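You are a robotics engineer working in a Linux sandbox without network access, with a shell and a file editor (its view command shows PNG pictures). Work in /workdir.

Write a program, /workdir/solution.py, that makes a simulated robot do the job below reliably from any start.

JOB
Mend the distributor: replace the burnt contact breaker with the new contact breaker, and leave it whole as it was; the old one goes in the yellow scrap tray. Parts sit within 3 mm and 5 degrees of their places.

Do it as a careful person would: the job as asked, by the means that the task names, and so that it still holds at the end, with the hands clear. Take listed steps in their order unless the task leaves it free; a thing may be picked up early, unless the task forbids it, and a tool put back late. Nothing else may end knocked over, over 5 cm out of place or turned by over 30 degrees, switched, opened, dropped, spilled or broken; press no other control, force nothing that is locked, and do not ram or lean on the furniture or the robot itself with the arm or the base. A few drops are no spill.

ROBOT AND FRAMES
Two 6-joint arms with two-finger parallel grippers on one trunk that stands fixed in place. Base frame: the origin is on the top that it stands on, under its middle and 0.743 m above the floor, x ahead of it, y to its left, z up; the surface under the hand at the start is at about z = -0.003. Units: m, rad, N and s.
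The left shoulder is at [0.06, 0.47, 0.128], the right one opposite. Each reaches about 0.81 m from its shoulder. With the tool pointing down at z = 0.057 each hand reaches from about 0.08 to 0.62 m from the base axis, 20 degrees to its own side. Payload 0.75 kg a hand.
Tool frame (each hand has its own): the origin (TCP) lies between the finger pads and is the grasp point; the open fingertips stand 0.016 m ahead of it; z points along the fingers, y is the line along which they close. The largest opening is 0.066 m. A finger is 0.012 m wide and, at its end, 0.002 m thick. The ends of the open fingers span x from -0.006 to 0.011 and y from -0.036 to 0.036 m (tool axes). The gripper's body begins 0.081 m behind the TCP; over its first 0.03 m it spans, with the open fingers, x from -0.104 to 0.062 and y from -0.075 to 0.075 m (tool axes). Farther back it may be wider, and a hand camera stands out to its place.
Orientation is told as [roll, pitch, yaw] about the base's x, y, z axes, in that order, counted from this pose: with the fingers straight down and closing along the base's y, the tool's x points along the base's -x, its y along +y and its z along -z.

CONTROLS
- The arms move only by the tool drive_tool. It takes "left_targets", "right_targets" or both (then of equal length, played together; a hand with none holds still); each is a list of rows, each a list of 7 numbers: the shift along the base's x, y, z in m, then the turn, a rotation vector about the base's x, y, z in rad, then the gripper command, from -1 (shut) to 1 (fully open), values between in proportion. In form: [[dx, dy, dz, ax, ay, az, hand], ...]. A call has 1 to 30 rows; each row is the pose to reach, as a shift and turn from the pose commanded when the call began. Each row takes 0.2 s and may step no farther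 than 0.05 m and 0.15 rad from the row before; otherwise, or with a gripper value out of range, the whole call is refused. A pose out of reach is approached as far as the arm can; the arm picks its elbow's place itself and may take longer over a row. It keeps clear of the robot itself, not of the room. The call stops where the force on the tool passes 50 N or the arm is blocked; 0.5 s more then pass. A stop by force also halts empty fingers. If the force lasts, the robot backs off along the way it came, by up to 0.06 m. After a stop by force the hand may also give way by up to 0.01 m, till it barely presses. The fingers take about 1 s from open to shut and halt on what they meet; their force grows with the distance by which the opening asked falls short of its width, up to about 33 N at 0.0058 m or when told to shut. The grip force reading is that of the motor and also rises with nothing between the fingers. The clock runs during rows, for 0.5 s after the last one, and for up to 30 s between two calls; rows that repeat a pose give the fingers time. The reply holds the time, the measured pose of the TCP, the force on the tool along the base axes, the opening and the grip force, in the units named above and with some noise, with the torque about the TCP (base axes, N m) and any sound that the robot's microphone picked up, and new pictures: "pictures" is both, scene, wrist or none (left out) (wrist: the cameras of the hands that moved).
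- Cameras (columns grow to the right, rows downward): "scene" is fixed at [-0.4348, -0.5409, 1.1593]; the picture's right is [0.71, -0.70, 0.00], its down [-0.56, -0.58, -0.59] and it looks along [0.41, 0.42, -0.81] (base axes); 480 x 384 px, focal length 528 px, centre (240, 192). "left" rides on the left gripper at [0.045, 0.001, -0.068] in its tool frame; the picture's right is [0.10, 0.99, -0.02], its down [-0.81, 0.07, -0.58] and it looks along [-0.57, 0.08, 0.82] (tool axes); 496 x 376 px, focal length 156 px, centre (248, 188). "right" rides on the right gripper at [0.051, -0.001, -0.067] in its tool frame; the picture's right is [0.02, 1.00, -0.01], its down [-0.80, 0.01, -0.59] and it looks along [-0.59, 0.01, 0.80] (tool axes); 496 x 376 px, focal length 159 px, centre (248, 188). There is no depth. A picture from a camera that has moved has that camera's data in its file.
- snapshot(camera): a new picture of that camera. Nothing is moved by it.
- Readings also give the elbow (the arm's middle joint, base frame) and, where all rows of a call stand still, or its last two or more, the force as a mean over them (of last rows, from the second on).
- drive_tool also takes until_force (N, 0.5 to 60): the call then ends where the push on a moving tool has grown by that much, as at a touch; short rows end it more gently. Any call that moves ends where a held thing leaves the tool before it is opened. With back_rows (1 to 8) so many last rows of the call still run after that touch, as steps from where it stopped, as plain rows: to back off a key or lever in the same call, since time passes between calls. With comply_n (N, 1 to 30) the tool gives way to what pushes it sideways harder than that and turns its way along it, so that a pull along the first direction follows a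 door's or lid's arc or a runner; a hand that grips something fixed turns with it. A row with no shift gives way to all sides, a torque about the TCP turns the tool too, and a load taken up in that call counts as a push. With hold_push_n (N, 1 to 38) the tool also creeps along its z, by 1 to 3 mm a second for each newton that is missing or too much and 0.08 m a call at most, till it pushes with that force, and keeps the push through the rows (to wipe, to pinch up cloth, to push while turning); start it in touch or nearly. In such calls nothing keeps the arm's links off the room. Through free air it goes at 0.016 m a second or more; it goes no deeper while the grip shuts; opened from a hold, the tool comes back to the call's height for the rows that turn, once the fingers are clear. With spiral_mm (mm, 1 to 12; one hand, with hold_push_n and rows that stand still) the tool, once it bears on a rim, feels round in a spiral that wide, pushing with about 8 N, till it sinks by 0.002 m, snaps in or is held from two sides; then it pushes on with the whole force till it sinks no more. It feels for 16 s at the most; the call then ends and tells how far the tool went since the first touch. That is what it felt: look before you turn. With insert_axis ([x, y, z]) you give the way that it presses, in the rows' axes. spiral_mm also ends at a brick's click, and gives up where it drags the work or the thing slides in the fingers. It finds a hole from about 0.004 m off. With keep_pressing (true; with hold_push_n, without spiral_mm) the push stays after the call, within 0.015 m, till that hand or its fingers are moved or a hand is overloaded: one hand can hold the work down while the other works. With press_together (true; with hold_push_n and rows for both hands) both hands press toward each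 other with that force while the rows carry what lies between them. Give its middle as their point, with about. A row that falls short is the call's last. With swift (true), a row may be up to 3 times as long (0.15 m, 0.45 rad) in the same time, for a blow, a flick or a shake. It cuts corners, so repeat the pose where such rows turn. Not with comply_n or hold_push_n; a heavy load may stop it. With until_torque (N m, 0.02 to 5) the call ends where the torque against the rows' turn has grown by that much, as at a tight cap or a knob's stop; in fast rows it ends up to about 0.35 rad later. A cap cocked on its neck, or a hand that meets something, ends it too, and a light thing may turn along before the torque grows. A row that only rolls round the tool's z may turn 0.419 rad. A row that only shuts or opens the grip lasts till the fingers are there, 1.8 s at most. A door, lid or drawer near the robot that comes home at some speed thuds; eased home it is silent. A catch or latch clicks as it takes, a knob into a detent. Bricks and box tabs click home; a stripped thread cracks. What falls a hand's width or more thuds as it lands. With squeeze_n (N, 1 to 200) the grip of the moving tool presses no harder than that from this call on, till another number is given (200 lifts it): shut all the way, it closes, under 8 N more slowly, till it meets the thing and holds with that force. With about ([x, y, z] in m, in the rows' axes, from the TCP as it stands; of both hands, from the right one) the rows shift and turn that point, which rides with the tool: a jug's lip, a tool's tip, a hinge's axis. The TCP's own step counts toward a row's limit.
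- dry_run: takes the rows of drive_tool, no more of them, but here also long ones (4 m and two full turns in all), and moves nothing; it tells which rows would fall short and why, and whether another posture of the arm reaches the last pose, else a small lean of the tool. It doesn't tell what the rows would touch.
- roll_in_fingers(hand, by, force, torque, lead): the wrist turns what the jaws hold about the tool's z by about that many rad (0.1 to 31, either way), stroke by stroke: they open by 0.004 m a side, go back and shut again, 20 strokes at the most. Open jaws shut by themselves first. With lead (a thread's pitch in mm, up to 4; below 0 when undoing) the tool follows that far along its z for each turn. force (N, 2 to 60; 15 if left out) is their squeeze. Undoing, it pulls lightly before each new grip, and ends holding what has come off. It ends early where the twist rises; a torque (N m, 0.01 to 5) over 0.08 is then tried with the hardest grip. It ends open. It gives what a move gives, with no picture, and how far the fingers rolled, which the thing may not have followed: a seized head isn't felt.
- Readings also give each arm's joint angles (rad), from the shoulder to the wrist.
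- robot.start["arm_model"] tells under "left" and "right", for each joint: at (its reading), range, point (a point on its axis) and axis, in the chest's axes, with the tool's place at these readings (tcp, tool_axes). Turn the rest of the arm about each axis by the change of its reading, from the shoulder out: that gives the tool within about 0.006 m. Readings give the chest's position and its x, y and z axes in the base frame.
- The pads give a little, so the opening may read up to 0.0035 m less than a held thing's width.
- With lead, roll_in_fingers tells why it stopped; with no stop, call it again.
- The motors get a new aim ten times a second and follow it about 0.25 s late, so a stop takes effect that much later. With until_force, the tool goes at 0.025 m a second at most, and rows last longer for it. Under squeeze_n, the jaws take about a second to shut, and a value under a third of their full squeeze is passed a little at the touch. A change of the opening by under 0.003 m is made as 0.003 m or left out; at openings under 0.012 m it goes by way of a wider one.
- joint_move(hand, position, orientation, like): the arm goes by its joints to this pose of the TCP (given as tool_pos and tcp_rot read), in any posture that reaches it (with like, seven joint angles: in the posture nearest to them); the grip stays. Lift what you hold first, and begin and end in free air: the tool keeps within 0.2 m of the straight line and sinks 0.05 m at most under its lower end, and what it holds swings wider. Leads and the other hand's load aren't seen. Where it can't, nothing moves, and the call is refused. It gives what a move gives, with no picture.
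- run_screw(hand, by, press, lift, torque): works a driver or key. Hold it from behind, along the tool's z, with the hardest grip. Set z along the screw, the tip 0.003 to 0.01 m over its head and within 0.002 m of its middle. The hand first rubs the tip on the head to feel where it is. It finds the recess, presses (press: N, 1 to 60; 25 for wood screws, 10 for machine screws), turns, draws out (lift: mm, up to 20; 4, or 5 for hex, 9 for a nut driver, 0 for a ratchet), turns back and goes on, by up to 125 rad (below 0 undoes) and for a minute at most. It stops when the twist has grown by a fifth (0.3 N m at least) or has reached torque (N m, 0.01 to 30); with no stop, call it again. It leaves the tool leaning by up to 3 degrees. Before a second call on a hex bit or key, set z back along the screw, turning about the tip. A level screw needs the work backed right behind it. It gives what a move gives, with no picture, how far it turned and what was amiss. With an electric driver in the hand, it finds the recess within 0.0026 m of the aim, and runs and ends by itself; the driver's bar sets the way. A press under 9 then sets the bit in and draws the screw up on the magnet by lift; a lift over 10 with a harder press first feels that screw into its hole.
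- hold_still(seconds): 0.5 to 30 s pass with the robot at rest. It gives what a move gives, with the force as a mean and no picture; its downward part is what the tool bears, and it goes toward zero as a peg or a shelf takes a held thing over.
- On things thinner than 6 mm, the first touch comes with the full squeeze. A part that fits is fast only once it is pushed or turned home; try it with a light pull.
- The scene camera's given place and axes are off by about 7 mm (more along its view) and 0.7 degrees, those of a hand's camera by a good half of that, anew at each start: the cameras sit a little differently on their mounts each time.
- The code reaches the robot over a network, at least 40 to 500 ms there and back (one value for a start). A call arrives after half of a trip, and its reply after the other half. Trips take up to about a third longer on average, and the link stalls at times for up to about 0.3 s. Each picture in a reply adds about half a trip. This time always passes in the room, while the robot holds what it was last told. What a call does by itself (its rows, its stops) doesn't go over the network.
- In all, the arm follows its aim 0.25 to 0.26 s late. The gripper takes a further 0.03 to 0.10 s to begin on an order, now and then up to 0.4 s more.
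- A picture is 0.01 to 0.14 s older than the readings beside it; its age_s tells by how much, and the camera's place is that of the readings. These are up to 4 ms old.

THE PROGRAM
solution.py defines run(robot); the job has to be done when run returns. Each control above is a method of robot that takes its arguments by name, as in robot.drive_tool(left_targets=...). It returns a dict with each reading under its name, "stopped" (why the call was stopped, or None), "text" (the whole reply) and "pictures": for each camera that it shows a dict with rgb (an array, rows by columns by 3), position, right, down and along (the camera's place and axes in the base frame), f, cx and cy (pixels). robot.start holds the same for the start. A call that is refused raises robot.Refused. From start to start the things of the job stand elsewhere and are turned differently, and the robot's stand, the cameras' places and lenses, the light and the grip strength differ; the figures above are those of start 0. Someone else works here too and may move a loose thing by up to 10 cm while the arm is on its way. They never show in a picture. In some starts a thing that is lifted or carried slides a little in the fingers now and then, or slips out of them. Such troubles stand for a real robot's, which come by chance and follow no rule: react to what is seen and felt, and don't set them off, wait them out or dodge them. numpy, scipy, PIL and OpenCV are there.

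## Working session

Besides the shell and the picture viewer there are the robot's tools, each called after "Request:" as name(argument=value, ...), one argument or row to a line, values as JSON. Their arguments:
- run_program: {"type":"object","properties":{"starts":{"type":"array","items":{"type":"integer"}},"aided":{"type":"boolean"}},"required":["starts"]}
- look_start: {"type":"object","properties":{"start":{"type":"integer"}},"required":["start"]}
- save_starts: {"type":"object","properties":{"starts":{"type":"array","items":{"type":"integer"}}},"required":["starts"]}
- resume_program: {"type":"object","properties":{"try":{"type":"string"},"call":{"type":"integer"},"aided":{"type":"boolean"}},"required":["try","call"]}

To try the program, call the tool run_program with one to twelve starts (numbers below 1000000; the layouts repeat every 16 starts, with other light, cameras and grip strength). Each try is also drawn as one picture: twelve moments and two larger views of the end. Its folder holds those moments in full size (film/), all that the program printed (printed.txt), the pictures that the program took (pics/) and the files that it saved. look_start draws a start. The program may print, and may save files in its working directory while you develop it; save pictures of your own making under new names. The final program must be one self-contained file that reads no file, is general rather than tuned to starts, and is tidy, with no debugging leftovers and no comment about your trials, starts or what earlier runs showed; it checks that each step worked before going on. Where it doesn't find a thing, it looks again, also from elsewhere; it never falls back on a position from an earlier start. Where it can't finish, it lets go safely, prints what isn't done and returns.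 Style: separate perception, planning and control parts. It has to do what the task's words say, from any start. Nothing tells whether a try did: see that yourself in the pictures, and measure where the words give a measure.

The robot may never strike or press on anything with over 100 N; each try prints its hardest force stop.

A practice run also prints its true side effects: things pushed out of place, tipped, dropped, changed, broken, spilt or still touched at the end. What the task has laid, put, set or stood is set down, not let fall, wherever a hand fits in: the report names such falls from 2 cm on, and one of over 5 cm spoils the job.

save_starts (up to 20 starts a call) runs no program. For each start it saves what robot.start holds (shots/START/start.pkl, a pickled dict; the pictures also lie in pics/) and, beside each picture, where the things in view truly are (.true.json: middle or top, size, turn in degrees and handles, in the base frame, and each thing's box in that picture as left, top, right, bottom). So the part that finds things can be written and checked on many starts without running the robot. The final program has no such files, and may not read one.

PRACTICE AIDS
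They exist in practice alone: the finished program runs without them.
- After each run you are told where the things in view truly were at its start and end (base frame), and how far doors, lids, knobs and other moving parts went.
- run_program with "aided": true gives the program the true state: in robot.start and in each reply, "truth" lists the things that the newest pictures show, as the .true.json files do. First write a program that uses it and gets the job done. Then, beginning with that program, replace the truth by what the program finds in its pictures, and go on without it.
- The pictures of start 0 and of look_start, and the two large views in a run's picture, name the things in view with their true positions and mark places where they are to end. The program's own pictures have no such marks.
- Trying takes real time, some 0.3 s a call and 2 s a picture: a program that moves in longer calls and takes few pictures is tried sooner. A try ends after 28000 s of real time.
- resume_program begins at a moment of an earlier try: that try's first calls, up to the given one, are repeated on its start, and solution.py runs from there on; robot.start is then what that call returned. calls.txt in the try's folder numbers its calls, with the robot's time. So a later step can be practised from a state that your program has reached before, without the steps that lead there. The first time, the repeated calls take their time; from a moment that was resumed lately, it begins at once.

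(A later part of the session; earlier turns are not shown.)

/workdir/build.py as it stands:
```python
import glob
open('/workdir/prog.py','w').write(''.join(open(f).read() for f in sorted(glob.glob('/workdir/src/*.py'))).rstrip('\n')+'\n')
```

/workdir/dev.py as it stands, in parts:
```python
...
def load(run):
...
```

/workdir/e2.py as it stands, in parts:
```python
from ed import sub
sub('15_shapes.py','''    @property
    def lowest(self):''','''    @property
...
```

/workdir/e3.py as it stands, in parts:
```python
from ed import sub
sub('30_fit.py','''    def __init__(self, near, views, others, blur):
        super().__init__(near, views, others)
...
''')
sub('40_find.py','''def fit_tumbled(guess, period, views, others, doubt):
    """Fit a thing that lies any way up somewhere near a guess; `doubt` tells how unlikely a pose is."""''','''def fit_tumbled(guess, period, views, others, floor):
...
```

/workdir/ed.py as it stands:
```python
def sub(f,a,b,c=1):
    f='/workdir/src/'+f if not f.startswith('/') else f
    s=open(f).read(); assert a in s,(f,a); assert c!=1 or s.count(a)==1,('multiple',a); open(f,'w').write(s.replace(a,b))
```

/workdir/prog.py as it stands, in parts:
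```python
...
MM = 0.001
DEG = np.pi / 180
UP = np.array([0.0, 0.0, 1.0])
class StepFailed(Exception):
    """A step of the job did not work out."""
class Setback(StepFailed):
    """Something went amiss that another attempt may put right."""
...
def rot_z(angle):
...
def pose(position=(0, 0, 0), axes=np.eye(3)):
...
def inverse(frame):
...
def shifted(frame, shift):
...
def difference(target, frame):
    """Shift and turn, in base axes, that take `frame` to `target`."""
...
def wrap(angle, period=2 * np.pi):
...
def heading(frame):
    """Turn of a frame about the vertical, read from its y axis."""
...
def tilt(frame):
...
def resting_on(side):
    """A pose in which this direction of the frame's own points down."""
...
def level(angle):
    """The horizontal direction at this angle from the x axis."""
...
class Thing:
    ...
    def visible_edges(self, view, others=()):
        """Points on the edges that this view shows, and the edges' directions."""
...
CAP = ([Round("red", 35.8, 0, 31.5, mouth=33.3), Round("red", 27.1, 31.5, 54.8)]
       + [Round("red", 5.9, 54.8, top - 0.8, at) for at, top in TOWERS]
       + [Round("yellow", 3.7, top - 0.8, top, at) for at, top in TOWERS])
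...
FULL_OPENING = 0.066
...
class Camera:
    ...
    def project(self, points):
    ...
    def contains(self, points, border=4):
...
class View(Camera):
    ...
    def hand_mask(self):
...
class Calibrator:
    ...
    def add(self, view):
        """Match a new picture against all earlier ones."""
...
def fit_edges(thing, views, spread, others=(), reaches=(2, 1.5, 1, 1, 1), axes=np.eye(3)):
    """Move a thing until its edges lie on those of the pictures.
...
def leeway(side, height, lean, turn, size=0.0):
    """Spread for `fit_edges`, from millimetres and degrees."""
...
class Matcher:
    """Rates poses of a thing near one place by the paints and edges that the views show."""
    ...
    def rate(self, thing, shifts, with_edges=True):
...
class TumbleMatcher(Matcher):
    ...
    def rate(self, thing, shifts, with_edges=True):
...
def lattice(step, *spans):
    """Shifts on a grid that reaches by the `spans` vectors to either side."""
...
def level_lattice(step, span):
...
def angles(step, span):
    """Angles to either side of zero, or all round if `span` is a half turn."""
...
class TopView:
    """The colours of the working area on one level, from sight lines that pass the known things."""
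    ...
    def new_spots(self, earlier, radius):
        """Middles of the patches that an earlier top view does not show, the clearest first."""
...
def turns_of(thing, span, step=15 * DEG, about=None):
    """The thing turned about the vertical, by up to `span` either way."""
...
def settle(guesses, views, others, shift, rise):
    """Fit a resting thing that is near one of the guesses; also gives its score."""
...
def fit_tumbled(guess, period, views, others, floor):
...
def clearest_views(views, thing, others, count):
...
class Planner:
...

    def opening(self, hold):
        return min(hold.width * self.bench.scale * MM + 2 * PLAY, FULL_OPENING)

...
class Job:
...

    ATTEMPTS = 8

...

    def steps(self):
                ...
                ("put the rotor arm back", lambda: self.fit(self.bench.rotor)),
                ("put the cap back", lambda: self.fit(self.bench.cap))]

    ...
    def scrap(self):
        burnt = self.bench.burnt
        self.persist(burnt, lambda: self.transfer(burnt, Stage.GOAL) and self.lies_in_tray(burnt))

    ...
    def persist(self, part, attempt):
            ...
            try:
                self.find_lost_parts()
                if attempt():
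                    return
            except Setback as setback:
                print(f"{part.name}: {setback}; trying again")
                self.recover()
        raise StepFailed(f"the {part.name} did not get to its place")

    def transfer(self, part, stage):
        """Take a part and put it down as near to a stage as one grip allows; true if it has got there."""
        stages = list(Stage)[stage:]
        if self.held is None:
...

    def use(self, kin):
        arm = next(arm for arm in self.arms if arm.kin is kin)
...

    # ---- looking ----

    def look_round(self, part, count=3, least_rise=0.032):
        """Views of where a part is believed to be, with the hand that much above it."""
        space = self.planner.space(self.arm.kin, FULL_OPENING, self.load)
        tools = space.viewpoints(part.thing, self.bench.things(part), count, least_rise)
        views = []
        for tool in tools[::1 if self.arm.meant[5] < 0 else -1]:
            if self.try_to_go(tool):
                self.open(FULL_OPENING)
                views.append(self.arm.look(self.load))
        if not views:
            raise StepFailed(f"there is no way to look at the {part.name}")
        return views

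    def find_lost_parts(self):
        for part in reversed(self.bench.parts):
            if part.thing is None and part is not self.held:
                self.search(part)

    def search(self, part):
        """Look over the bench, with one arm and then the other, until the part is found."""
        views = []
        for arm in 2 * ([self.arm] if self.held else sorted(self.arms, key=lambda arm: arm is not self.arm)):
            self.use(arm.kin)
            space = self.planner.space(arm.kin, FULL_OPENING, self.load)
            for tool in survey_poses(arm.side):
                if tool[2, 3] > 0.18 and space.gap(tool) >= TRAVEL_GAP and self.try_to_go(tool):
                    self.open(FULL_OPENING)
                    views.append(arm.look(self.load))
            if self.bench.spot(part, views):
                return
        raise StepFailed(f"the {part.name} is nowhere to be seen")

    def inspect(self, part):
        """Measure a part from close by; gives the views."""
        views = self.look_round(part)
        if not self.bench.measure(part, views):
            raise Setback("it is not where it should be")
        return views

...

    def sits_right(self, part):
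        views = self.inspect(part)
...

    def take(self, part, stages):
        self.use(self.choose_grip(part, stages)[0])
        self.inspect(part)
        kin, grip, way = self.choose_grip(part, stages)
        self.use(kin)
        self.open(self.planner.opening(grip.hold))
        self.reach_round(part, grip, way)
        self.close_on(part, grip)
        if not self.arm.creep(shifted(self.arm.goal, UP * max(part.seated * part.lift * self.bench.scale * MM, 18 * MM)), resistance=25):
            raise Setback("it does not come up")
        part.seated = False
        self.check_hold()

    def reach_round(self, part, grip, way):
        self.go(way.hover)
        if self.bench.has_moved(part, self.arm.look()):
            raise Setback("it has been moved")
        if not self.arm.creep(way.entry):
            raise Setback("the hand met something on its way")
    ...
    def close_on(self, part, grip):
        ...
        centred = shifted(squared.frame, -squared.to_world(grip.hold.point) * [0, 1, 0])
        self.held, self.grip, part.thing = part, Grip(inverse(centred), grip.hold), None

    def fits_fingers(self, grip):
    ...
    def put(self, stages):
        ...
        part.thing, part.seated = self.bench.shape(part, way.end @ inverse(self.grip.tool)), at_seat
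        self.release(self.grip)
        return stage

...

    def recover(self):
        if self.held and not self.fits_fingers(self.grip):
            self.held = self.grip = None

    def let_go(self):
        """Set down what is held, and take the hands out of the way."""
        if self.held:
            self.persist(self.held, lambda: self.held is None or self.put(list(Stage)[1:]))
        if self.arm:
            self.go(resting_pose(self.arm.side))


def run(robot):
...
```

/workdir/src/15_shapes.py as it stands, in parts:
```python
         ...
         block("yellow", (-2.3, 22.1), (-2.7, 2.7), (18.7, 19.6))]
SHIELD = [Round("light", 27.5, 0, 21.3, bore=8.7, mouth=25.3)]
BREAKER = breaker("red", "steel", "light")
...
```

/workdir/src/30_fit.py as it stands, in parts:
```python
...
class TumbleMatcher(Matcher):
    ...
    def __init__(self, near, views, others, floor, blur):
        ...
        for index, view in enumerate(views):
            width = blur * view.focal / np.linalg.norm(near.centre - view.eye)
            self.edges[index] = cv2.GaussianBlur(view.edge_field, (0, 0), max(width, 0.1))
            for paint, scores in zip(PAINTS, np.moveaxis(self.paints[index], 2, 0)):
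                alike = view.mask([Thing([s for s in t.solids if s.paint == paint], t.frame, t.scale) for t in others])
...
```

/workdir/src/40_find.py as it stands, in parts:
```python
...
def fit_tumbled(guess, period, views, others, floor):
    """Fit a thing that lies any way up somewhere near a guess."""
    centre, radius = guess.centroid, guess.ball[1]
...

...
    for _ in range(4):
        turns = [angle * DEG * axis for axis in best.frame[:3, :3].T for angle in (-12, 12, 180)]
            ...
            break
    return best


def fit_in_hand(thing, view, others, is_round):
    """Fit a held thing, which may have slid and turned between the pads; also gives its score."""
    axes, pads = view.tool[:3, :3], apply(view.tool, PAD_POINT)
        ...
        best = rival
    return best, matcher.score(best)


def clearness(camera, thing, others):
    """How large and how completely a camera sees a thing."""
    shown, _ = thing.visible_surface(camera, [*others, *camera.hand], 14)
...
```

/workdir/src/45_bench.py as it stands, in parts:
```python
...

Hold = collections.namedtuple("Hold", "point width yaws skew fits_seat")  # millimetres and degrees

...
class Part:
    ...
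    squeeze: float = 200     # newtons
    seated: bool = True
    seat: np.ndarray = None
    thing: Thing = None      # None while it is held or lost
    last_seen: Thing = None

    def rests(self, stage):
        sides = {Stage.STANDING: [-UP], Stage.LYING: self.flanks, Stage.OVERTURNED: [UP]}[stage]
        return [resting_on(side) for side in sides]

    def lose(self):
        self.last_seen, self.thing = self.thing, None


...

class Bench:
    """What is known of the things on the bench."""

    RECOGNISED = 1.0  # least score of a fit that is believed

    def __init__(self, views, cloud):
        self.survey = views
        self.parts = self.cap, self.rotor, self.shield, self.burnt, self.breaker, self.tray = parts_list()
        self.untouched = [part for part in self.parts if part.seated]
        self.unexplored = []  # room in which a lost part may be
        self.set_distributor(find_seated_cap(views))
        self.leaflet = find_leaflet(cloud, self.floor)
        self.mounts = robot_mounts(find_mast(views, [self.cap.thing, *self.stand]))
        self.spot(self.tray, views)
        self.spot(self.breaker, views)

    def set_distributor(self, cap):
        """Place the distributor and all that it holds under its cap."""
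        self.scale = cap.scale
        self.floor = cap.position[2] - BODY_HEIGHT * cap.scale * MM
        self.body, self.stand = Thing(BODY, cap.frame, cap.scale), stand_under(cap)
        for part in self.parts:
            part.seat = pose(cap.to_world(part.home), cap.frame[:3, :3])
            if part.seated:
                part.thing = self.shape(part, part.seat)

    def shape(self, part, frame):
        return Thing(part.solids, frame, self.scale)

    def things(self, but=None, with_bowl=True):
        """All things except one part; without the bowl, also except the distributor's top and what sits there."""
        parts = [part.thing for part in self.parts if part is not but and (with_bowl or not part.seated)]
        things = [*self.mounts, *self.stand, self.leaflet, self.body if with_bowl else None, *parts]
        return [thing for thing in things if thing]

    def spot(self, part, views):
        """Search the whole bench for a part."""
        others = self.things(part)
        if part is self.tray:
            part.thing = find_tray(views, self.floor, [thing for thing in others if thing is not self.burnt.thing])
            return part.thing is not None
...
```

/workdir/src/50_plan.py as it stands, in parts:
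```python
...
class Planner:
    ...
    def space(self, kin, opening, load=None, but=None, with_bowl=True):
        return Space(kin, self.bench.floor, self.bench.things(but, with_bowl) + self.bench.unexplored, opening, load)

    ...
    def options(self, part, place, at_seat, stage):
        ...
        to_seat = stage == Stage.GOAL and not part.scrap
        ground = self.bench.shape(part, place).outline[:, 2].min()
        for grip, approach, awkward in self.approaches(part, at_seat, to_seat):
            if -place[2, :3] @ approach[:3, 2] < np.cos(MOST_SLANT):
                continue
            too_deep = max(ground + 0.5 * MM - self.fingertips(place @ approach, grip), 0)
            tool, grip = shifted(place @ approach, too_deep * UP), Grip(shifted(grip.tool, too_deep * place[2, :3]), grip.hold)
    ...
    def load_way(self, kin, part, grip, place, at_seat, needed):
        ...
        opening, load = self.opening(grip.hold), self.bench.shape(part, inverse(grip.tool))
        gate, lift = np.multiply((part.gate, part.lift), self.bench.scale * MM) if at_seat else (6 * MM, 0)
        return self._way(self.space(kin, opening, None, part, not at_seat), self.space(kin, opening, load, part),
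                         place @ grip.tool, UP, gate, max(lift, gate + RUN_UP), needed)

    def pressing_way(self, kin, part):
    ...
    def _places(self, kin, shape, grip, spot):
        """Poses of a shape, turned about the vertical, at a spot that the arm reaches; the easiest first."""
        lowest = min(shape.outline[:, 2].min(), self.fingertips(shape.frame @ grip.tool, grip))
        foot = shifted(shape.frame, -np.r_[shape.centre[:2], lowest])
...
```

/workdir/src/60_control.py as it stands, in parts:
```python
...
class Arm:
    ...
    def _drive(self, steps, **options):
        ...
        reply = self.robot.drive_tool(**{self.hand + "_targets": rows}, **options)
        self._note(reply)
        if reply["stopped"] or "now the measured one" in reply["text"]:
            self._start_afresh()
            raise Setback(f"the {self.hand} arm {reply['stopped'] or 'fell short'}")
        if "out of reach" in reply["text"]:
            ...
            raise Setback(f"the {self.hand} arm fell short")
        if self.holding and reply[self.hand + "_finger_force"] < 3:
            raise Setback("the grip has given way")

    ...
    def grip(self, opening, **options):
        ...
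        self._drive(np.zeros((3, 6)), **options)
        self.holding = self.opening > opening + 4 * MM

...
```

```bash
cd /workdir && cat > e4.py <<'E'
from ed import sub
sub('15_shapes.py','SHIELD = [Round("light", 27.5, 0, 21.3, bore=8.7, mouth=25.3)]','SHIELD = [Round("light", 27.5, 0, 20.4, bore=25.3, covered=True), Round("light", 27.5, 20.4, 21.3, bore=8.7)]')
sub('45_bench.py','''    seated: bool = True
    seat: np.ndarray = None
    thing: Thing = None      # None while it is held or lost
    last_seen: Thing = None

    def rests(self, stage):
        sides = {Stage.STANDING: [-UP], Stage.LYING: self.flanks, Stage.OVERTURNED: [UP]}[stage]
        return [resting_on(side) for side in sides]

    def lose(self):
        self.last_seen, self.thing = self.thing, None
''','''    seat: np.ndarray = None
    thing: Thing = None      # where it is, or was last; None while it is held
    seated: bool = True
    lost: bool = False
    fallen: bool = False     # it may lie any way up
''')
s=open('src/45_bench.py').read(); a=s.index('class Bench:')
s=s[:a]+'''class Bench:
    """What is known of the things on the bench."""

    GLIMPSED, RECOGNISED = 1.0, 1.35  # least scores of fits that are believed, from afar and from close by

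    def __init__(self, views, cloud):
        self.survey = views
        self.parts = self.cap, self.rotor, self.shield, self.burnt, self.breaker, self.tray = parts_list()
        self.untouched = [part for part in self.parts if part.seated]
        self.set_distributor(find_seated_cap(views))
        self.leaflet = find_leaflet(cloud, self.floor)
        self.mounts = robot_mounts(find_mast(views, [self.cap.thing, *self.stand]))
        self.spot_tray(views)
        self.spot_breaker(views)
        self.surveyed = self.things()

    def set_distributor(self, cap):
        """Place the distributor and all that it holds under its cap."""
        self.scale = cap.scale
        self.floor = cap.position[2] - BODY_HEIGHT * cap.scale * MM
        self.body, self.stand = Thing(BODY, cap.frame, cap.scale), stand_under(cap)
        for part in self.parts:
            part.seat = pose(cap.to_world(part.home), cap.frame[:3, :3])
            if part.seated:
                part.thing = self.shape(part, part.seat)

    def shape(self, part, frame):
        return Thing(part.solids, frame, self.scale)

    def standing(self, part, spot, yaw=0.0):
        return self.shape(part, pose([*spot[:2], self.floor], rot_z(yaw)))

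    def things(self, but=None, with_bowl=True):
        """All things except one part; without the bowl, also except the distributor's top and what sits there."""
        parts = [part.thing for part in self.parts if part is not but and (with_bowl or not part.seated)]
        things = [*self.mounts, *self.stand, self.leaflet, self.body if with_bowl else None, *parts]
        return [thing for thing in things if thing]

    def is_on_top(self, place):
        """Whether a place is on or over the distributor's bowl."""
        x, y, z = self.body.to_local(place[:3, 3])
        return np.hypot(x, y) < 50 and z > -15

    def is_in_tray(self, part):
        place, (low, high) = self.tray.thing.to_local(part.thing.centre), self.tray.thing.bounds
        return bool(np.all((low + TRAY_WALL < place) & (place < high - TRAY_WALL)))

    # ---- from afar ----

    def spot_tray(self, views):
        others = [thing for thing in self.things(self.tray) if thing is not self.burnt.thing]
        self.tray.thing = find_tray(views, self.floor, others)
        self.tray.lost = self.tray.thing is None

    def spot_breaker(self, views):
        others, fits = self.things(self.breaker), [(None, self.GLIMPSED)]
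        for spot in TopView(views, self.floor + 12 * MM, others).spots("red", 5.5 * MM)[:4]:
            guess = self.standing(self.breaker, spot)
            if near := clearest_views(views, guess, others, 5):
                fits.append(settle(turns_of(guess, np.pi), near, others, 14 * MM, 2 * MM))
        self.breaker.thing, _ = max(fits, key=lambda fit: fit[1])
        self.breaker.lost = self.breaker.thing is None

    def suspects(self, part, views):
        """The part at the places where these views may show it, the likeliest first."""
        shape = self.standing(part, (0, 0))
        flat = [FOOT_PLATE] + [thing.solids for thing in self.surveyed if thing is self.tray.thing]
        now, then = (TopView(pictures, 1.3 * shape.centre[2] - 0.3 * self.floor, [t for t in things if t.solids not in flat])
                     for pictures, things in ((views, self.things(part)), (high_views(self.survey), self.surveyed)))
        spots = now.new_spots(then, shape.ball[1])[:3]
        for spot in now.spots(part.solids[0].paint, part.solids[0].radii[0] * MM)[:2]:
            spots += [spot] * all(np.linalg.norm(spot - other) > 0.03 for other in spots)
        yaw = heading(part.thing.frame) if part.thing else 0.0
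        guesses = [self.standing(part, spot, yaw) for spot in spots]
        on_top = self.shape(part, pose([*self.body.position[:2], part.seat[2, 3]], rot_z(yaw)))
        return guesses[:1] + [on_top] * part.fallen + guesses[1:]

    def has_moved(self, part, view):
        """Whether this view shows that a part is not where it was."""
        thing, others, radius = part.thing, self.things(part), part.thing.ball[1]
        whole = len(thing.visible_surface(view)[0]) if view.contains(thing.centre) else np.inf
        if len(thing.visible_surface(view, [*others, *view.hand])[0]) < 0.5 * whole + 1:
            return False
        matcher, shifts = Matcher(thing, [view], others), level_lattice(max(radius / 50, 0.8 * MM), 0.7 * radius)
        scores = np.max([matcher.rate(turned, shifts) for turned in turns_of(thing, 6 * DEG, about=thing.centre)], 0)
        here = scores[np.linalg.norm(shifts, axis=1) < (10 if part is self.tray else 4.5) * MM].max()
        return here < max(self.GLIMPSED + 0.1, scores.max() - 0.3)

    # ---- from close by ----

    def measure(self, part, views):
        """Fit a part to close views of where it is believed to be; it is lost if it is not there."""
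        if part is self.cap and part in self.untouched:
            self.set_distributor(fit_edges(part.thing, views + self.survey, leeway(3, 3, 0.3, 3, 0.02))[0])
        if part.fallen:
            thing, score = self._fit_fallen(part, views)
        else:
            about, shift, rise = (self.body.position, 2 * MM, MM) if part.seated else (None, 16 * MM, 2 * MM)
            thing, score = settle(turns_of(part.thing, part.period / 2, about=about), views, self.things(part), shift, rise)
        firm = [other for other in self.things(part, with_bowl=False) if other is not self.leaflet]
        part.lost = score < self.RECOGNISED or min(other.gap(thing.outline) for other in firm) < -6 * MM
        if part.lost:
            part.fallen, part.seated = part.fallen or part.seated, False
            return False
        aside = np.hypot(*(thing.position - part.seat[:3, 3])[:2])
        part.thing = thing
        part.seated |= self.is_on_top(thing.frame) and aside < 4 * MM and tilt(thing.frame) < 12 * DEG
        if part in self.untouched:
            self._note_seat(part)
        return True

    def _fit_fallen(self, part, views):
        others = self.things(part)
        thing = fit_tumbled(part.thing, part.period, views, others, self.floor)
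        twins = [thing.at(thing.frame @ pose(axes=rot_z(turn))) for turn in angles(min(part.period, np.pi) or np.pi, np.pi)
                 if not part.period or abs(wrap(turn, part.period)) < DEG]
        thing = min(twins, key=lambda twin: np.linalg.norm(difference(twin.frame, part.thing.frame)[3:]))
        if tilt(thing.frame) < 6 * DEG and not self.is_on_top(thing.frame):
            upright = thing.at(pose(thing.position, rot_z(heading(thing.frame))))
            thing, _ = fit_edges(upright, views, leeway(2, 2, 0, 4 * bool(part.period)), others)
        return thing, Matcher(thing, views, others).score(thing)

    def _note_seat(self, part):
        """Remember how a part sat before it was first touched."""
        self.untouched.remove(part)
        if part is self.burnt:  # its pins stand square to the body, which is measured better
            squares = turns_of(self.shape(part, part.seat), np.pi, np.pi / 2, self.body.position)
            square = min(squares, key=part.thing.offset_from)
            part.thing = square if square.offset_from(part.thing) < 4 * MM else part.thing
            self.breaker.seat = part.thing.frame
        part.seat, part.seated = part.thing.frame, True


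'''
s=s.replace('''        twins = [thing.at(thing.frame @ pose(axes=rot_z(turn))) for turn in angles(min(part.period, np.pi) or np.pi, np.pi)
                 if not part.period or abs(wrap(turn, part.period)) < DEG]
''','''        twins = [thing.at(thing.frame @ pose(axes=rot_z(turn))) for turn in np.arange(0, 2 * np.pi, part.period or DEG)]
''')
open('src/45_bench.py','w').write(s)
sub('45_bench.py','high_views(self.survey)','self.overview')
sub('45_bench.py','''        self.survey = views
''','''        self.survey, self.overview = views, [view for view in views if view.tool[2, 3] > OVERVIEW_HEIGHT]
''')
sub('45_bench.py','''Hold = collections''','''OVERVIEW_HEIGHT = 0.17  # of the tool, for pictures of the whole bench

Hold = collections''')
# planner
sub('50_plan.py',' + self.bench.unexplored','')
sub('50_plan.py','''        ground = self.bench.shape(part, place).outline[:, 2].min()
''','''        ground = self.bench.shape(part, place).lowest
        ground += 0.5 * MM if ground < self.bench.floor + 5 * MM else 2.2 * MM
''')
sub('50_plan.py','max(ground + 0.5 * MM - self.fingertips','max(ground - self.fingertips')
sub('50_plan.py','min(shape.outline[:, 2].min(), self','min(shape.lowest, self')
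sub('50_plan.py','''        gate, lift = np.multiply((part.gate, part.lift), self.bench.scale * MM) if at_seat else (6 * MM, 0)
        return self._way(self.space(kin, opening, None, part, not at_seat), self.space(kin, opening, load, part),
                         place @ grip.tool, UP, gate, max(lift, gate + RUN_UP), needed)
''','''        gate = part.gate * self.bench.scale * MM if at_seat else 6 * MM
        return self._way(self.space(kin, opening, None, part, not at_seat), self.space(kin, opening, load, part),
                         place @ grip.tool, UP, gate, max(self.lift(part, place), gate + RUN_UP), needed)

    def lift(self, part, place):
        """How far a part is raised straight up from a place before it goes anywhere else."""
        return max(self.bench.is_on_top(place) * part.lift * self.bench.scale * MM, 18 * MM)
''')
# control
sub('60_control.py','''        self._note(reply)
        if reply["stopped"] or''','''        self._note(reply)
        slipped = self.holding and (reply[self.hand + "_finger_force"] < 3 or "left the tool" in reply["text"])
        self.holding &= not slipped
        if reply["stopped"] or''')
sub('60_control.py','''        if self.holding and reply[self.hand + "_finger_force"] < 3:
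''','''        if slipped:
''')
sub('60_control.py','self.holding = self.opening > opening + 4 * MM','self.holding = opening == 0 and self.opening > 4 * MM')
E
python e4.py; python - <<'E'
import dev
for n,name,k,d in dev.load('019_start7'):
    if n in(101,102,103): print(n,d['stopped'],'|',d['text'][-400:])
E
```

```text
101 None | ight_contact_force: [-2.4, -0.9, -4.2]
right_moment: [-0.05, 0.04, -0.04]
right_gripper_width: 0.0659
right_finger_force: 0.1
right_joint angles: [0.476, -0.606, 0.0, 1.833, -0.002, 1.918, 0.471]
right_elbow: [-0.048, -0.5259, 0.4091]
left joints allow a turn about the tool's z of: [2.793, -3.142]
chest position: [0.0, 0.0001, 0.1279]
chest axes: [[1.0, 0.0, 0.0], [0.0, 1.0, 0.0], [0.0, 0.0, 1.0]]
102 stopped in row 1 (left hand): the held thing left the tool; the commanded pose is now the measured one | ight_finger_force: 0.2
right_joint angles: [0.476, -0.606, 0.0, 1.833, -0.002, 1.918, 0.471]
right_elbow: [-0.048, -0.5259, 0.4091]
left joints allow a turn about the tool's z of: [2.793, -3.142]
chest position: [0.0, 0.0001, 0.1279]
chest axes: [[1.0, 0.0, 0.0], [0.0, 1.0, 0.0], [0.0, 0.0, 1.0]]
stopped in row 1 (left hand): the held thing left the tool; the commanded pose is now the measured one
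103 stopped in row 5 (left hand): the held thing left the tool; the commanded pose is now the measured one | ight_finger_force: 0.0
right_joint angles: [0.476, -0.606, 0.0, 1.833, -0.002, 1.918, 0.471]
right_elbow: [-0.048, -0.5259, 0.4091]
left joints allow a turn about the tool's z of: [2.967, -2.967]
chest position: [0.0, 0.0001, 0.1279]
chest axes: [[1.0, 0.0, 0.0], [0.0, 1.0, 0.0], [0.0, 0.0, 1.0]]
stopped in row 5 (left hand): the held thing left the tool; the commanded pose is now the measured one
```

```bash
cd /workdir && grep -h -B1 "measure" runs/01[89]_*/out.txt runs/026_*/out.txt | grep -v "^--" | paste - - | sed 's/.*score \([-0-9.]*\).*measure \(.*\) \(True\|False\) \(\[[^]]*\]\|None\).*/\1 \2 \3 \4/' | sort -n | head -30
```

```text
-0.30 rotor arm False None
   #103 t=220.9 drive_tool: stopped in row 5 (left hand): the held thing left the tool; the commanded pose is now the measured one	#103 !!!! cap: the left arm stopped in row 5 (left hand): the held thing left the tool; the commanded pose is now the measured one; trying again
   #94 t=207.9 drive_tool: heard: pop	   #102 t=218.5 drive_tool: stopped in row 1 (left hand): the held thing left the tool; the commanded pose is now the measured one
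#102    creep l -> exc dir [0.00 0.00 1.00] miss [  0.40   0.70 -13.46] [-0.23  0.01 -0.06] 51.6/4 46.1/2 41.2/5 35.5/5 28.9/6 22.9/5 19.0/6 16.0/4 13.5/-0	#102 !!!! cap: the left arm stopped in row 1 (left hand): the held thing left the tool; the commanded pose is now the measured one; trying again
1.55 burnt breaker True [93.28 63.87 87.27]
1.56 burnt breaker True [ 142.72 -219.60    0.61]
1.64 burnt breaker True [ 94.87  23.39 105.94]
1.66 burnt breaker True [113.60  77.77  89.94]
1.72 burnt breaker True [ 160.58 -168.34   -5.35]
1.72 burnt breaker True [122.00  79.01  92.15]
1.75 burnt breaker True [ 157.09 -194.28   -2.09]
1.75 burnt breaker True [72.20 62.36 85.91]
1.78 burnt breaker True [  36.12 -205.52    3.76]
1.78 burnt breaker True [122.55  78.93  93.19]
1.78 burnt breaker True [128.37  58.26 100.78]
1.78 burnt breaker True [138.29  25.47  94.54]
1.79 burnt breaker True [113.20  74.37  87.88]
1.80 new breaker True [137.60  25.14  94.23]
1.83 burnt breaker True [ 144.37 -215.99    2.83]
1.83 new breaker True [93.16 62.75 86.52]
1.84 new breaker True [113.50  77.73  89.17]
1.85 burnt breaker True [ 188.15 -249.17   -1.45]
1.87 burnt breaker True [ 199.89 -258.56    3.06]
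1.88 burnt breaker True [  83.57 -188.19   -5.23]
1.93 burnt breaker True [123.52  10.98 104.20]
1.93 burnt breaker True [124.64  71.68  87.09]
1.93 burnt breaker True [134.16 -35.56  -8.43]
1.95 burnt breaker True [134.18 -35.45  -8.49]
1.95 new breaker True [110.68 -44.90  -9.64]
1.95 new breaker True [123.21  11.27 104.26]
```

```bash
cd /workdir && cat > e5.py <<'E'
from ed import sub
sub('45_bench.py','''        part.lost = score < self.RECOGNISED or min(''','''        least = self.GLIMPSED if part.seated else self.RECOGNISED
        part.lost = score < least or min(''')
sub('45_bench.py','GLIMPSED, RECOGNISED = 1.0, 1.35','GLIMPSED, RECOGNISED = 1.0, 1.3')
sub('45_bench.py','''        aside = np.hypot(*(thing.position - part.seat[:3, 3])[:2])
        part.thing = thing
        part.seated |= self.is_on_top(thing.frame) and aside < 4 * MM and tilt(thing.frame) < 12 * DEG
''','''        part.thing = thing
        if part.fallen:
            aside = np.hypot(*difference(thing.frame, part.seat)[:2])
            part.seated = self.is_on_top(thing.frame) and aside < 4 * MM and tilt(thing.frame) < 12 * DEG
''')
sub('70_job.py','ATTEMPTS = 8','ATTEMPTS = 12')
sub('70_job.py','''                ("put the cap back", lambda: self.fit(self.bench.cap))]''','''                ("put the cap back", lambda: self.fit(self.bench.cap)),
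                ("see that the burnt breaker is still in the tray", self.scrap)]''')
sub('70_job.py','''        self.persist(burnt, lambda: self.transfer(burnt, Stage.GOAL) and self.lies_in_tray(burnt))''',
'''        self.persist(burnt, lambda: self.lies_in_tray(burnt) or self.transfer(burnt, Stage.GOAL) and self.lies_in_tray(burnt))''')
sub('70_job.py','''                self.find_lost_parts()
                if attempt():
                    return
            except Setback as setback:
                print(f"{part.name}: {setback}; trying again")
                self.recover()
''','''                self.recover()
                if attempt():
                    return
            except Setback as setback:
                print(f"{part.name}: {setback}; trying again")
''')
s=open('src/70_job.py').read(); a=s.index('    # ---- looking ----'); b=s.index('    def sits_right')
s=s[:a]+'''    # ---- looking ----

    def look_from(self, tools):
        views = []
        for tool in tools:
            if self.try_to_go(tool):
                self.open(FULL_OPENING)
                views.append(self.arm.look(self.load))
        return views

    def look_round(self, part, count=3, least_rise=0.032):
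        """Views of where a part is believed to be, with the hand that much above it; if need be by the other arm."""
        for arm in self.free_arms():
            space = self.planner.space(arm.kin, FULL_OPENING, self.load)
            if tools := space.viewpoints(part.thing, self.bench.things(part), count + part.fallen, least_rise):
                self.use(arm.kin)
                if views := self.look_from(tools[::1 if arm.meant[5] < 0 else -1]):
                    return views
        return []

    def look_over(self):
        """Views of the whole bench."""
        views = []
        for arm in self.free_arms():
            self.use(arm.kin)
            space = self.planner.space(arm.kin, FULL_OPENING, self.load)
            views += self.look_from([view.tool for view in self.bench.overview
                                     if view.kin is arm.kin and space.gap(view.tool) >= TRAVEL_GAP])
        return views

    def search(self, part):
        """Look over the bench, and closely at all that may be the part."""
        last_seen = part.thing
        for part.fallen in part.fallen, True:
            views = self.look_over()
            if part is self.bench.tray:
                self.bench.spot_tray(views)
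            for part.thing in self.bench.suspects(part, views) if part.solids else ():
                self.use(self.planner.nearest_arm(part.thing))
                close_views = self.look_round(part, least_rise=0.032 + part.fallen * part.thing.ball[1])
                if close_views and self.bench.measure(part, close_views):
                    break
            if not part.lost:
                return
            part.thing = last_seen
        raise StepFailed(f"the {part.name} is nowhere to be seen")

    def inspect(self, part):
        """Measure a part from close by; gives the views."""
        views = self.look_round(part)
        if not views:
            raise StepFailed(f"there is no way to look at the {part.name}")
        if not self.bench.measure(part, views):
            raise Setback(f"the {part.name} is not where it should be")
        return views

    def check_neighbours(self, part, views):
        """See to the other loose things that these views do not show in their places."""
        for other in self.bench.parts:
            if other is not part and not other.seated and self.bench.seems_gone(other, views):
                self.use(self.planner.nearest_arm(other.thing))
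                if other is self.bench.tray:
                    self.check_tray()
                else:
                    self.inspect(other)

    def check_tray(self):
        tray = self.bench.tray
        tray.lost = any(self.bench.has_moved(tray, view) for view in self.look_round(tray, 1, 0.06))
        if tray.lost:
            raise Setback("the tray has been moved")

    def lies_in_tray(self, part):
        if part is self.held or not self.bench.is_in_tray(part):
            return False
        self.use(self.planner.nearest_arm(part.thing))
        self.check_tray()
        self.inspect(part)
        return self.bench.is_in_tray(part)

'''+s[b:]
a=s.index('    def take(self'); b=s.index('    def reach_round')
s=s[:a]+'''    def take(self, part, stages):
        self.use(self.planner.nearest_arm(part.thing) if part.fallen else self.choose_grip(part, stages)[0])
        self.check_neighbours(part, self.inspect(part))
        kin, grip, way = self.choose_grip(part, stages)
        lift = self.planner.lift(part, part.thing.frame)
        self.use(kin)
        self.open(self.planner.opening(grip.hold))
        try:
            self.reach_round(part, grip, way)
            self.close_on(part, grip)
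        except Setback:
            self.planner.bad_tools.append(way.end)
            raise
        if not self.arm.creep(shifted(self.arm.goal, lift * UP), resistance=25):
            raise Setback("it does not come up")
        self.check_hold()

'''+s[b:]
s=s.replace('''        self.held, self.grip, part.thing = part, Grip(inverse(centred), grip.hold), None
''','''        self.held, self.grip = part, Grip(inverse(centred), grip.hold)
        part.thing, part.seated = None, False
''')
s=s.replace('''        self.release(self.grip)
        return stage''','''        part.fallen &= not at_seat
        self.release(self.grip)
        return stage''')
s=s.replace('''    def recover(self):
        if self.held and not self.fits_fingers(self.grip):
            self.held = self.grip = None
''','''    def recover(self):
        """Open the hand if its part has left the grip, and find whatever is lost."""
        if self.held and not (self.arm.holding and self.fits_fingers(self.grip)):
            part, grip = self.held, self.grip
            part.thing = self.bench.shape(part, self.arm.tool @ inverse(grip.tool))
            part.lost = part.fallen = True
            self.held = self.grip = None
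            self.arm.grip(self.planner.opening(grip.hold))
        for part in reversed(self.bench.parts):
            if part.lost:
                self.search(part)
''')
s=s.replace('''    def use(self, kin):''','''    def free_arms(self):
        """The arms that may move now, the one in use first."""
        return [self.arm] if self.held else sorted(self.arms, key=lambda arm: arm is not self.arm)

    def use(self, kin):''')
open('src/70_job.py','w').write(s)
sub('50_plan.py','''    def opening(self, hold):''','''    def nearest_arm(self, thing):
        return min(self.kinematics, key=lambda kin: np.linalg.norm(kin.shoulder - thing.centre))

    def opening(self, hold):''')
sub('45_bench.py','''    # ---- from close by ----
''','''    def seems_gone(self, part, views):
        """Whether the best of some views, if it shows a part large enough, misses it."""
        return any(np.linalg.norm(part.thing.centre - view.eye) < 14 * part.thing.ball[1] and self.has_moved(part, view)
                   for view in clearest_views(views, part.thing, self.things(part), 1))

    # ---- from close by ----
''')
E
python e5.py && python build.py && python -m pyflakes prog.py 2>&1 | head; sed -n '/def search/,/def inspect/p' src/70_job.py
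```

```text
python3.13: No module named pyflakes
    def search(self, part):
        """Look over the bench, and closely at all that may be the part."""
        last_seen = part.thing
        for part.fallen in part.fallen, True:
            views = self.look_over()
            if part is self.bench.tray:
                self.bench.spot_tray(views)
            for part.thing in self.bench.suspects(part, views) if part.solids else ():
                self.use(self.planner.nearest_arm(part.thing))
                close_views = self.look_round(part, least_rise=0.032 + part.fallen * part.thing.ball[1])
                if close_views and self.bench.measure(part, close_views):
                    break
            if not part.lost:
                return
            part.thing = last_seen
        raise StepFailed(f"the {part.name} is nowhere to be seen")

    def inspect(self, part):
```

```bash
cd /workdir && cat > e6.py <<'E'
from ed import sub
s=open('src/70_job.py').read(); a=s.index('    def search(self'); b=s.index('    def inspect')
s=s[:a]+'''    def search(self, part):
        """Look over the bench, and closely at all that may be the part."""
        last_seen = part.thing
        for _ in range(2):
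            views = self.look_over()
            if part is self.bench.tray:
                self.bench.spot_tray(views)
            else:
                any(self.examine(part, guess) for guess in self.bench.suspects(part, views))
            if not part.lost:
                return
            part.thing, part.fallen = last_seen, part is not self.bench.tray
        raise StepFailed(f"the {part.name} is nowhere to be seen")

    def examine(self, part, guess):
        part.thing = guess
        self.use(self.planner.nearest_arm(guess))
        views = self.look_round(part, least_rise=0.032 + part.fallen * guess.ball[1])
        return bool(views) and self.bench.measure(part, views)

'''+s[b:]
open('src/70_job.py','w').write(s)
sub('45_bench.py','''        guesses = [self.standing(part, spot, yaw) for spot in spots]
''','')
sub('45_bench.py','guesses[:1] + [on_top] * part.fallen + guesses[1:]','[on_top] * part.fallen + [self.standing(part, spot, yaw) for spot in spots]')
sub('30_fit.py','''            width = blur * view.focal / np.linalg.norm(near.centre - view.eye)
            self.edges[index] = cv2.GaussianBlur(view.edge_field, (0, 0), max(width, 0.1))
''','''            known = np.zeros(view.hand_mask.shape, bool)
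            for thing in others:
                points, _ = thing.visible_edges(view, others)
                known[tuple(view.project(points).round().astype(int).T[::-1])] = True
            edges = view.edge_field * np.float32(np.where(ndimage.binary_dilation(known, np.ones((3, 3))), 0.3, 1))[..., None]
            width = blur * view.focal / np.linalg.norm(near.centre - view.eye)
            self.edges[index] = cv2.GaussianBlur(edges, (0, 0), max(width, 0.1))
''')
E
python e6.py; python build.py
cat > t54.py <<'E'
from rp import *
import re,os
S={p.name:p for p in parts_list()}; cases=[]
for f in sorted(glob.glob('runs/019_*/out.txt')):
    run=f.split('/')[1]
    try: j0=job(run,1)
    except Exception as e: continue
    V=views(run,j0); seen=set()
    for l in open(f):
        m=re.match(r'#(\d+) ===== (\d)',l)
        if m and int(m[2]): j=job(run,int(m[2])); step=int(m[2])
        m=re.match(r'#(\d+)\s+measure (.*) True \[(.*?)\] yaw (\S+)',l)
        if m and step not in seen:
            seen.add(step); b=j.bench; n=int(m[1])
            vs=[v for k,v in V.items() if k<=n][-3:]
            cases.append((run,step,m[2],pose(np.array(m[3].split(),float)*MM,rot_z(float(m[4])*DEG)),b.body.frame,b.scale,b.leaflet,b.mounts[0].frame,b.tray.thing,{q.name:(q.thing.frame,q.seated,q.seat) for q in b.parts[:5]},vs))
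pickle.dump(cases,open('insp.pkl','wb')); print(len(cases))
E
python t54.py
cat > t55.py <<'E'
from vis import *
import sys,time
rng=np.random.default_rng(0)
def mk(c):
    run,step,name,fr,body,scale,leaf,mf,tr,P,vs=c
    b=Bench.__new__(Bench); b.parts=b.cap,b.rotor,b.shield,b.burnt,b.breaker,b.tray=parts_list(); b.untouched=[]; b.set_distributor(Thing(CAP,body,scale)); b.leaflet=leaf; b.mounts=robot_mounts(mf); b.tray.thing=tr
    for p in b.parts[:5]: f,p.seated,p.seat=P[p.name]; p.thing=b.shape(p,f)
    p=next(p for p in b.parts if p.name==name); p.thing=b.shape(p,fr); return b,p,vs
def go(b,p,g,vs,tag,true=None):
    t0=time.time(); p.thing=g; o=b.things(p); f,sc=b._fit_fallen(p,vs); ev=TumbleMatcher(g,vs,o,b.floor,0).score(f); sc=Matcher(f,vs,o).score(f)
    print(tag,p.name,'%.0fs score %.2f ev %.2f tilt %.0f gap %.0f'%(time.time()-t0,sc,ev,tilt(f.frame)/DEG,min(x.gap(f.outline) for x in b.things(p,False))/MM),'' if true is None else 'off %.1f'%(np.linalg.norm(f.position-true.position)/MM),flush=True)
if __name__=='__main__':
  for c in pickle.load(open('insp.pkl','rb')):
    if c[0].split('start')[1] not in sys.argv[1:]: continue
    b,p,vs=mk(c); true=p.thing; step=c[1]; top=lambda q:b.shape(q,pose([*b.body.position[:2],q.seat[2,3]],rot_z(rng.uniform(0,7))))
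    go(b,p,top(p) if step<5 else b.standing(p,true.position+rng.uniform(-.012,.012,3),rng.uniform(0,7)),vs,'%s %d TRUE'%c[:2],true); p.thing=true
    if step>1:
        q=b.parts[step-2] if step<5 else {5:b.burnt,6:b.rotor,7:b.shield,8:b.breaker}[step]
        go(b,q,top(q) if step<5 else b.standing(q,true.position+(true.ball[1]+.01)*level(rng.uniform(0,7))),vs,'%s %d null'%c[:2])
E
export OMP_NUM_THREADS=1 OPENBLAS_NUM_THREADS=1; (timeout 560 python t55.py 2 > a.txt 2>&1 & timeout 560 python t55.py 12 > b.txt 2>&1; wait); cat a.txt b.txt
```

```text
44
019_start2 1 TRUE cap 16s score 2.08 ev 0.44 tilt 178 gap -24 off 35.2
019_start2 2 TRUE rotor arm 27s score 2.65 ev 1.26 tilt 2 gap 37 off 0.7
019_start2 2 null cap 14s score 0.09 ev -0.71 tilt 113 gap 26 
019_start2 3 TRUE dust shield 5s score 2.93 ev 1.02 tilt 1 gap 10 off 0.3
019_start2 3 null rotor arm 21s score 0.92 ev -0.02 tilt 132 gap 36 
019_start2 4 TRUE burnt breaker 28s score 1.72 ev 0.71 tilt 1 gap 9 off 1.6
019_start2 4 null dust shield 6s score 1.41 ev -0.02 tilt 110 gap -19 
019_start2 5 TRUE new breaker 30s score 2.09 ev 1.32 tilt 0 gap 45 off 0.1
019_start2 5 null burnt breaker 26s score 0.78 ev 0.13 tilt 71 gap 34 
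019_start2 6 TRUE dust shield 5s score 3.29 ev 2.52 tilt 0 gap 31 off 0.0
019_start2 6 null rotor arm 17s score 2.55 ev 1.17 tilt 0 gap 35 
019_start2 7 TRUE rotor arm 20s score 2.74 ev 1.94 tilt 0 gap 45 off 0.0
019_start2 7 null dust shield 7s score 0.73 ev 0.13 tilt 66 gap 4 
019_start2 8 TRUE cap 13s score 2.64 ev 1.84 tilt 0 gap 33 off 0.0
019_start2 8 null new breaker 25s score 0.69 ev 0.02 tilt 97 gap 15 
019_start12 1 TRUE cap 16s score 1.93 ev 0.51 tilt 158 gap -15 off 41.1
019_start12 2 TRUE rotor arm 28s score 2.78 ev 1.51 tilt 2 gap 35 off 0.6
019_start12 2 null cap 18s score 0.46 ev -0.29 tilt 85 gap 7 
019_start12 3 TRUE dust shield 6s score 3.00 ev 0.91 tilt 0 gap 10 off 0.1
019_start12 3 null rotor arm 27s score 0.55 ev -0.04 tilt 89 gap 21 
019_start12 4 TRUE burnt breaker 33s score 1.73 ev 0.83 tilt 1 gap 9 off 1.0
019_start12 4 null dust shield 6s score 0.36 ev -0.11 tilt 68 gap 23 
019_start12 5 TRUE new breaker 33s score 1.97 ev 1.03 tilt 0 gap 5 off 0.2
019_start12 5 null burnt breaker 31s score 0.32 ev -0.19 tilt 88 gap -1 
019_start12 6 TRUE dust shield 5s score 3.45 ev 2.64 tilt 0 gap 38 off 0.0
019_start12 6 null rotor arm 19s score 1.34 ev 0.57 tilt 96 gap 26 
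019_start12 7 TRUE rotor arm 23s score 2.59 ev 1.80 tilt 0 gap 41 off 0.0
019_start12 7 null dust shield 6s score 0.41 ev -0.06 tilt 45 gap -15 
019_start12 8 TRUE cap 14s score 2.38 ev 1.52 tilt 0 gap 32 off 0.1
019_start12 8 null new breaker 24s score 0.88 ev 0.12 tilt 129 gap 7 
```

```bash
cd /workdir && cat > e7.py <<'E'
from ed import sub
sub('40_find.py','''    blobs = rough.best(all_round(centre, 90 * DEG), lattice(radius / 6, *np.diag([30, 30, 24]) * MM), 3)
    middle = np.median([blob.centroid for blob in blobs], 0)
    starts = rough.best(all_round(middle, 22.5 * DEG), lattice(radius / 10, *radius / 5.1 * np.eye(3)), 16)
    best = max(map(refined, [guess, *starts]), key=matcher.score)
''','''    wide, narrow = lattice(radius / 6, *np.diag([30, 30, 24]) * MM), lattice(radius / 10, *radius / 5.1 * np.eye(3))
    middle = np.median([blob.centroid for blob in rough.best(all_round(centre, 90 * DEG), wide, 3)], 0)
    starts = rough.best(all_round(middle, 22.5 * DEG), narrow, 16) + rough.best(turns_of(guess, period / 2), narrow, 2)
    best = max(map(refined, starts), key=matcher.score)
''')
sub('45_bench.py','''        thing = fit_tumbled(part.thing, part.period, views, others, self.floor)
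''','''        ground = self.body.position[2] - 5 * MM if self.is_on_top(part.thing.frame) else self.floor
        thing, news = fit_tumbled(part.thing, part.period, views, others, ground)
''')
sub('45_bench.py','return thing, Matcher(thing, views, others).score(thing)','return thing, min(Matcher(thing, views, others).score(thing), self.RECOGNISED * news / 0.4)')
sub('40_find.py','''            break
    return best


def fit_in_hand''','''            break
    return best, matcher.score(best)


def fit_in_hand''')
sub('40_find.py','somewhere near a guess."""','somewhere near a guess; also gives how much it explains."""')
sub('/workdir/t55.py',"if c[0].split('start')[1] not in sys.argv[1:]: continue","if c[0].split('start')[1] not in sys.argv[2:] or str(c[1]) not in sys.argv[1]: continue")
E
python e7.py; python build.py; export OMP_NUM_THREADS=1 OPENBLAS_NUM_THREADS=1; (timeout 560 python t55.py 134 2 4 7 > a.txt 2>&1 & timeout 560 python t55.py 134 12 5 8 > b.txt 2>&1; wait); cat a.txt b.txt
```

```text
019_start2 1 TRUE cap 15s score 2.21 ev 0.86 tilt 0 gap 7 off 0.4
019_start2 3 TRUE dust shield 5s score 2.93 ev 1.02 tilt 1 gap 10 off 0.3
019_start2 3 null rotor arm 22s score 0.89 ev -0.02 tilt 132 gap 45 
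019_start2 4 TRUE burnt breaker 25s score 1.72 ev 0.71 tilt 1 gap 9 off 1.6
019_start2 4 null dust shield 5s score 0.80 ev -0.28 tilt 91 gap 5 
019_start4 1 TRUE cap 15s score 2.35 ev 0.97 tilt 0 gap 7 off 0.3
019_start4 3 TRUE dust shield 5s score 2.90 ev 0.98 tilt 0 gap 11 off 0.2
019_start4 3 null rotor arm 24s score 0.36 ev -0.02 tilt 97 gap 16 
019_start4 4 TRUE burnt breaker 28s score 1.66 ev 0.68 tilt 2 gap 11 off 1.3
019_start4 4 null dust shield 6s score 0.53 ev -0.51 tilt 68 gap 22 
019_start7 1 TRUE cap 16s score 2.24 ev 0.88 tilt 0 gap 6 off 0.2
019_start12 1 TRUE cap 15s score 2.52 ev 1.04 tilt 0 gap 6 off 0.3
019_start12 3 TRUE dust shield 5s score 3.00 ev 0.91 tilt 0 gap 10 off 0.1
019_start12 3 null rotor arm 26s score 0.39 ev -0.08 tilt 159 gap 17 
019_start12 4 TRUE burnt breaker 29s score 1.73 ev 0.83 tilt 1 gap 9 off 1.0
019_start12 4 null dust shield 6s score 0.36 ev -0.11 tilt 68 gap 23 
019_start5 1 TRUE cap 16s score 2.16 ev 0.79 tilt 0 gap 8 off 0.2
019_start5 3 TRUE dust shield 5s score 2.94 ev 1.06 tilt 0 gap 11 off 0.1
019_start5 3 null rotor arm 23s score 0.93 ev 0.20 tilt 59 gap 24 
019_start5 4 TRUE burnt breaker 29s score 1.92 ev 0.93 tilt 2 gap 10 off 0.5
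019_start5 4 null dust shield 7s score 1.03 ev -0.15 tilt 92 gap 5 
019_start8 1 TRUE cap 16s score 2.20 ev 0.85 tilt 0 gap 7 off 0.3
019_start8 3 TRUE dust shield 5s score 3.08 ev 1.17 tilt 0 gap 10 off 0.1
019_start8 3 null rotor arm 21s score 0.84 ev 0.07 tilt 155 gap 25 
019_start8 4 TRUE burnt breaker 27s score 1.67 ev 0.71 tilt 1 gap 10 off 0.7
019_start8 4 null dust shield 4s score 0.64 ev -0.41 tilt 90 gap -2 
```

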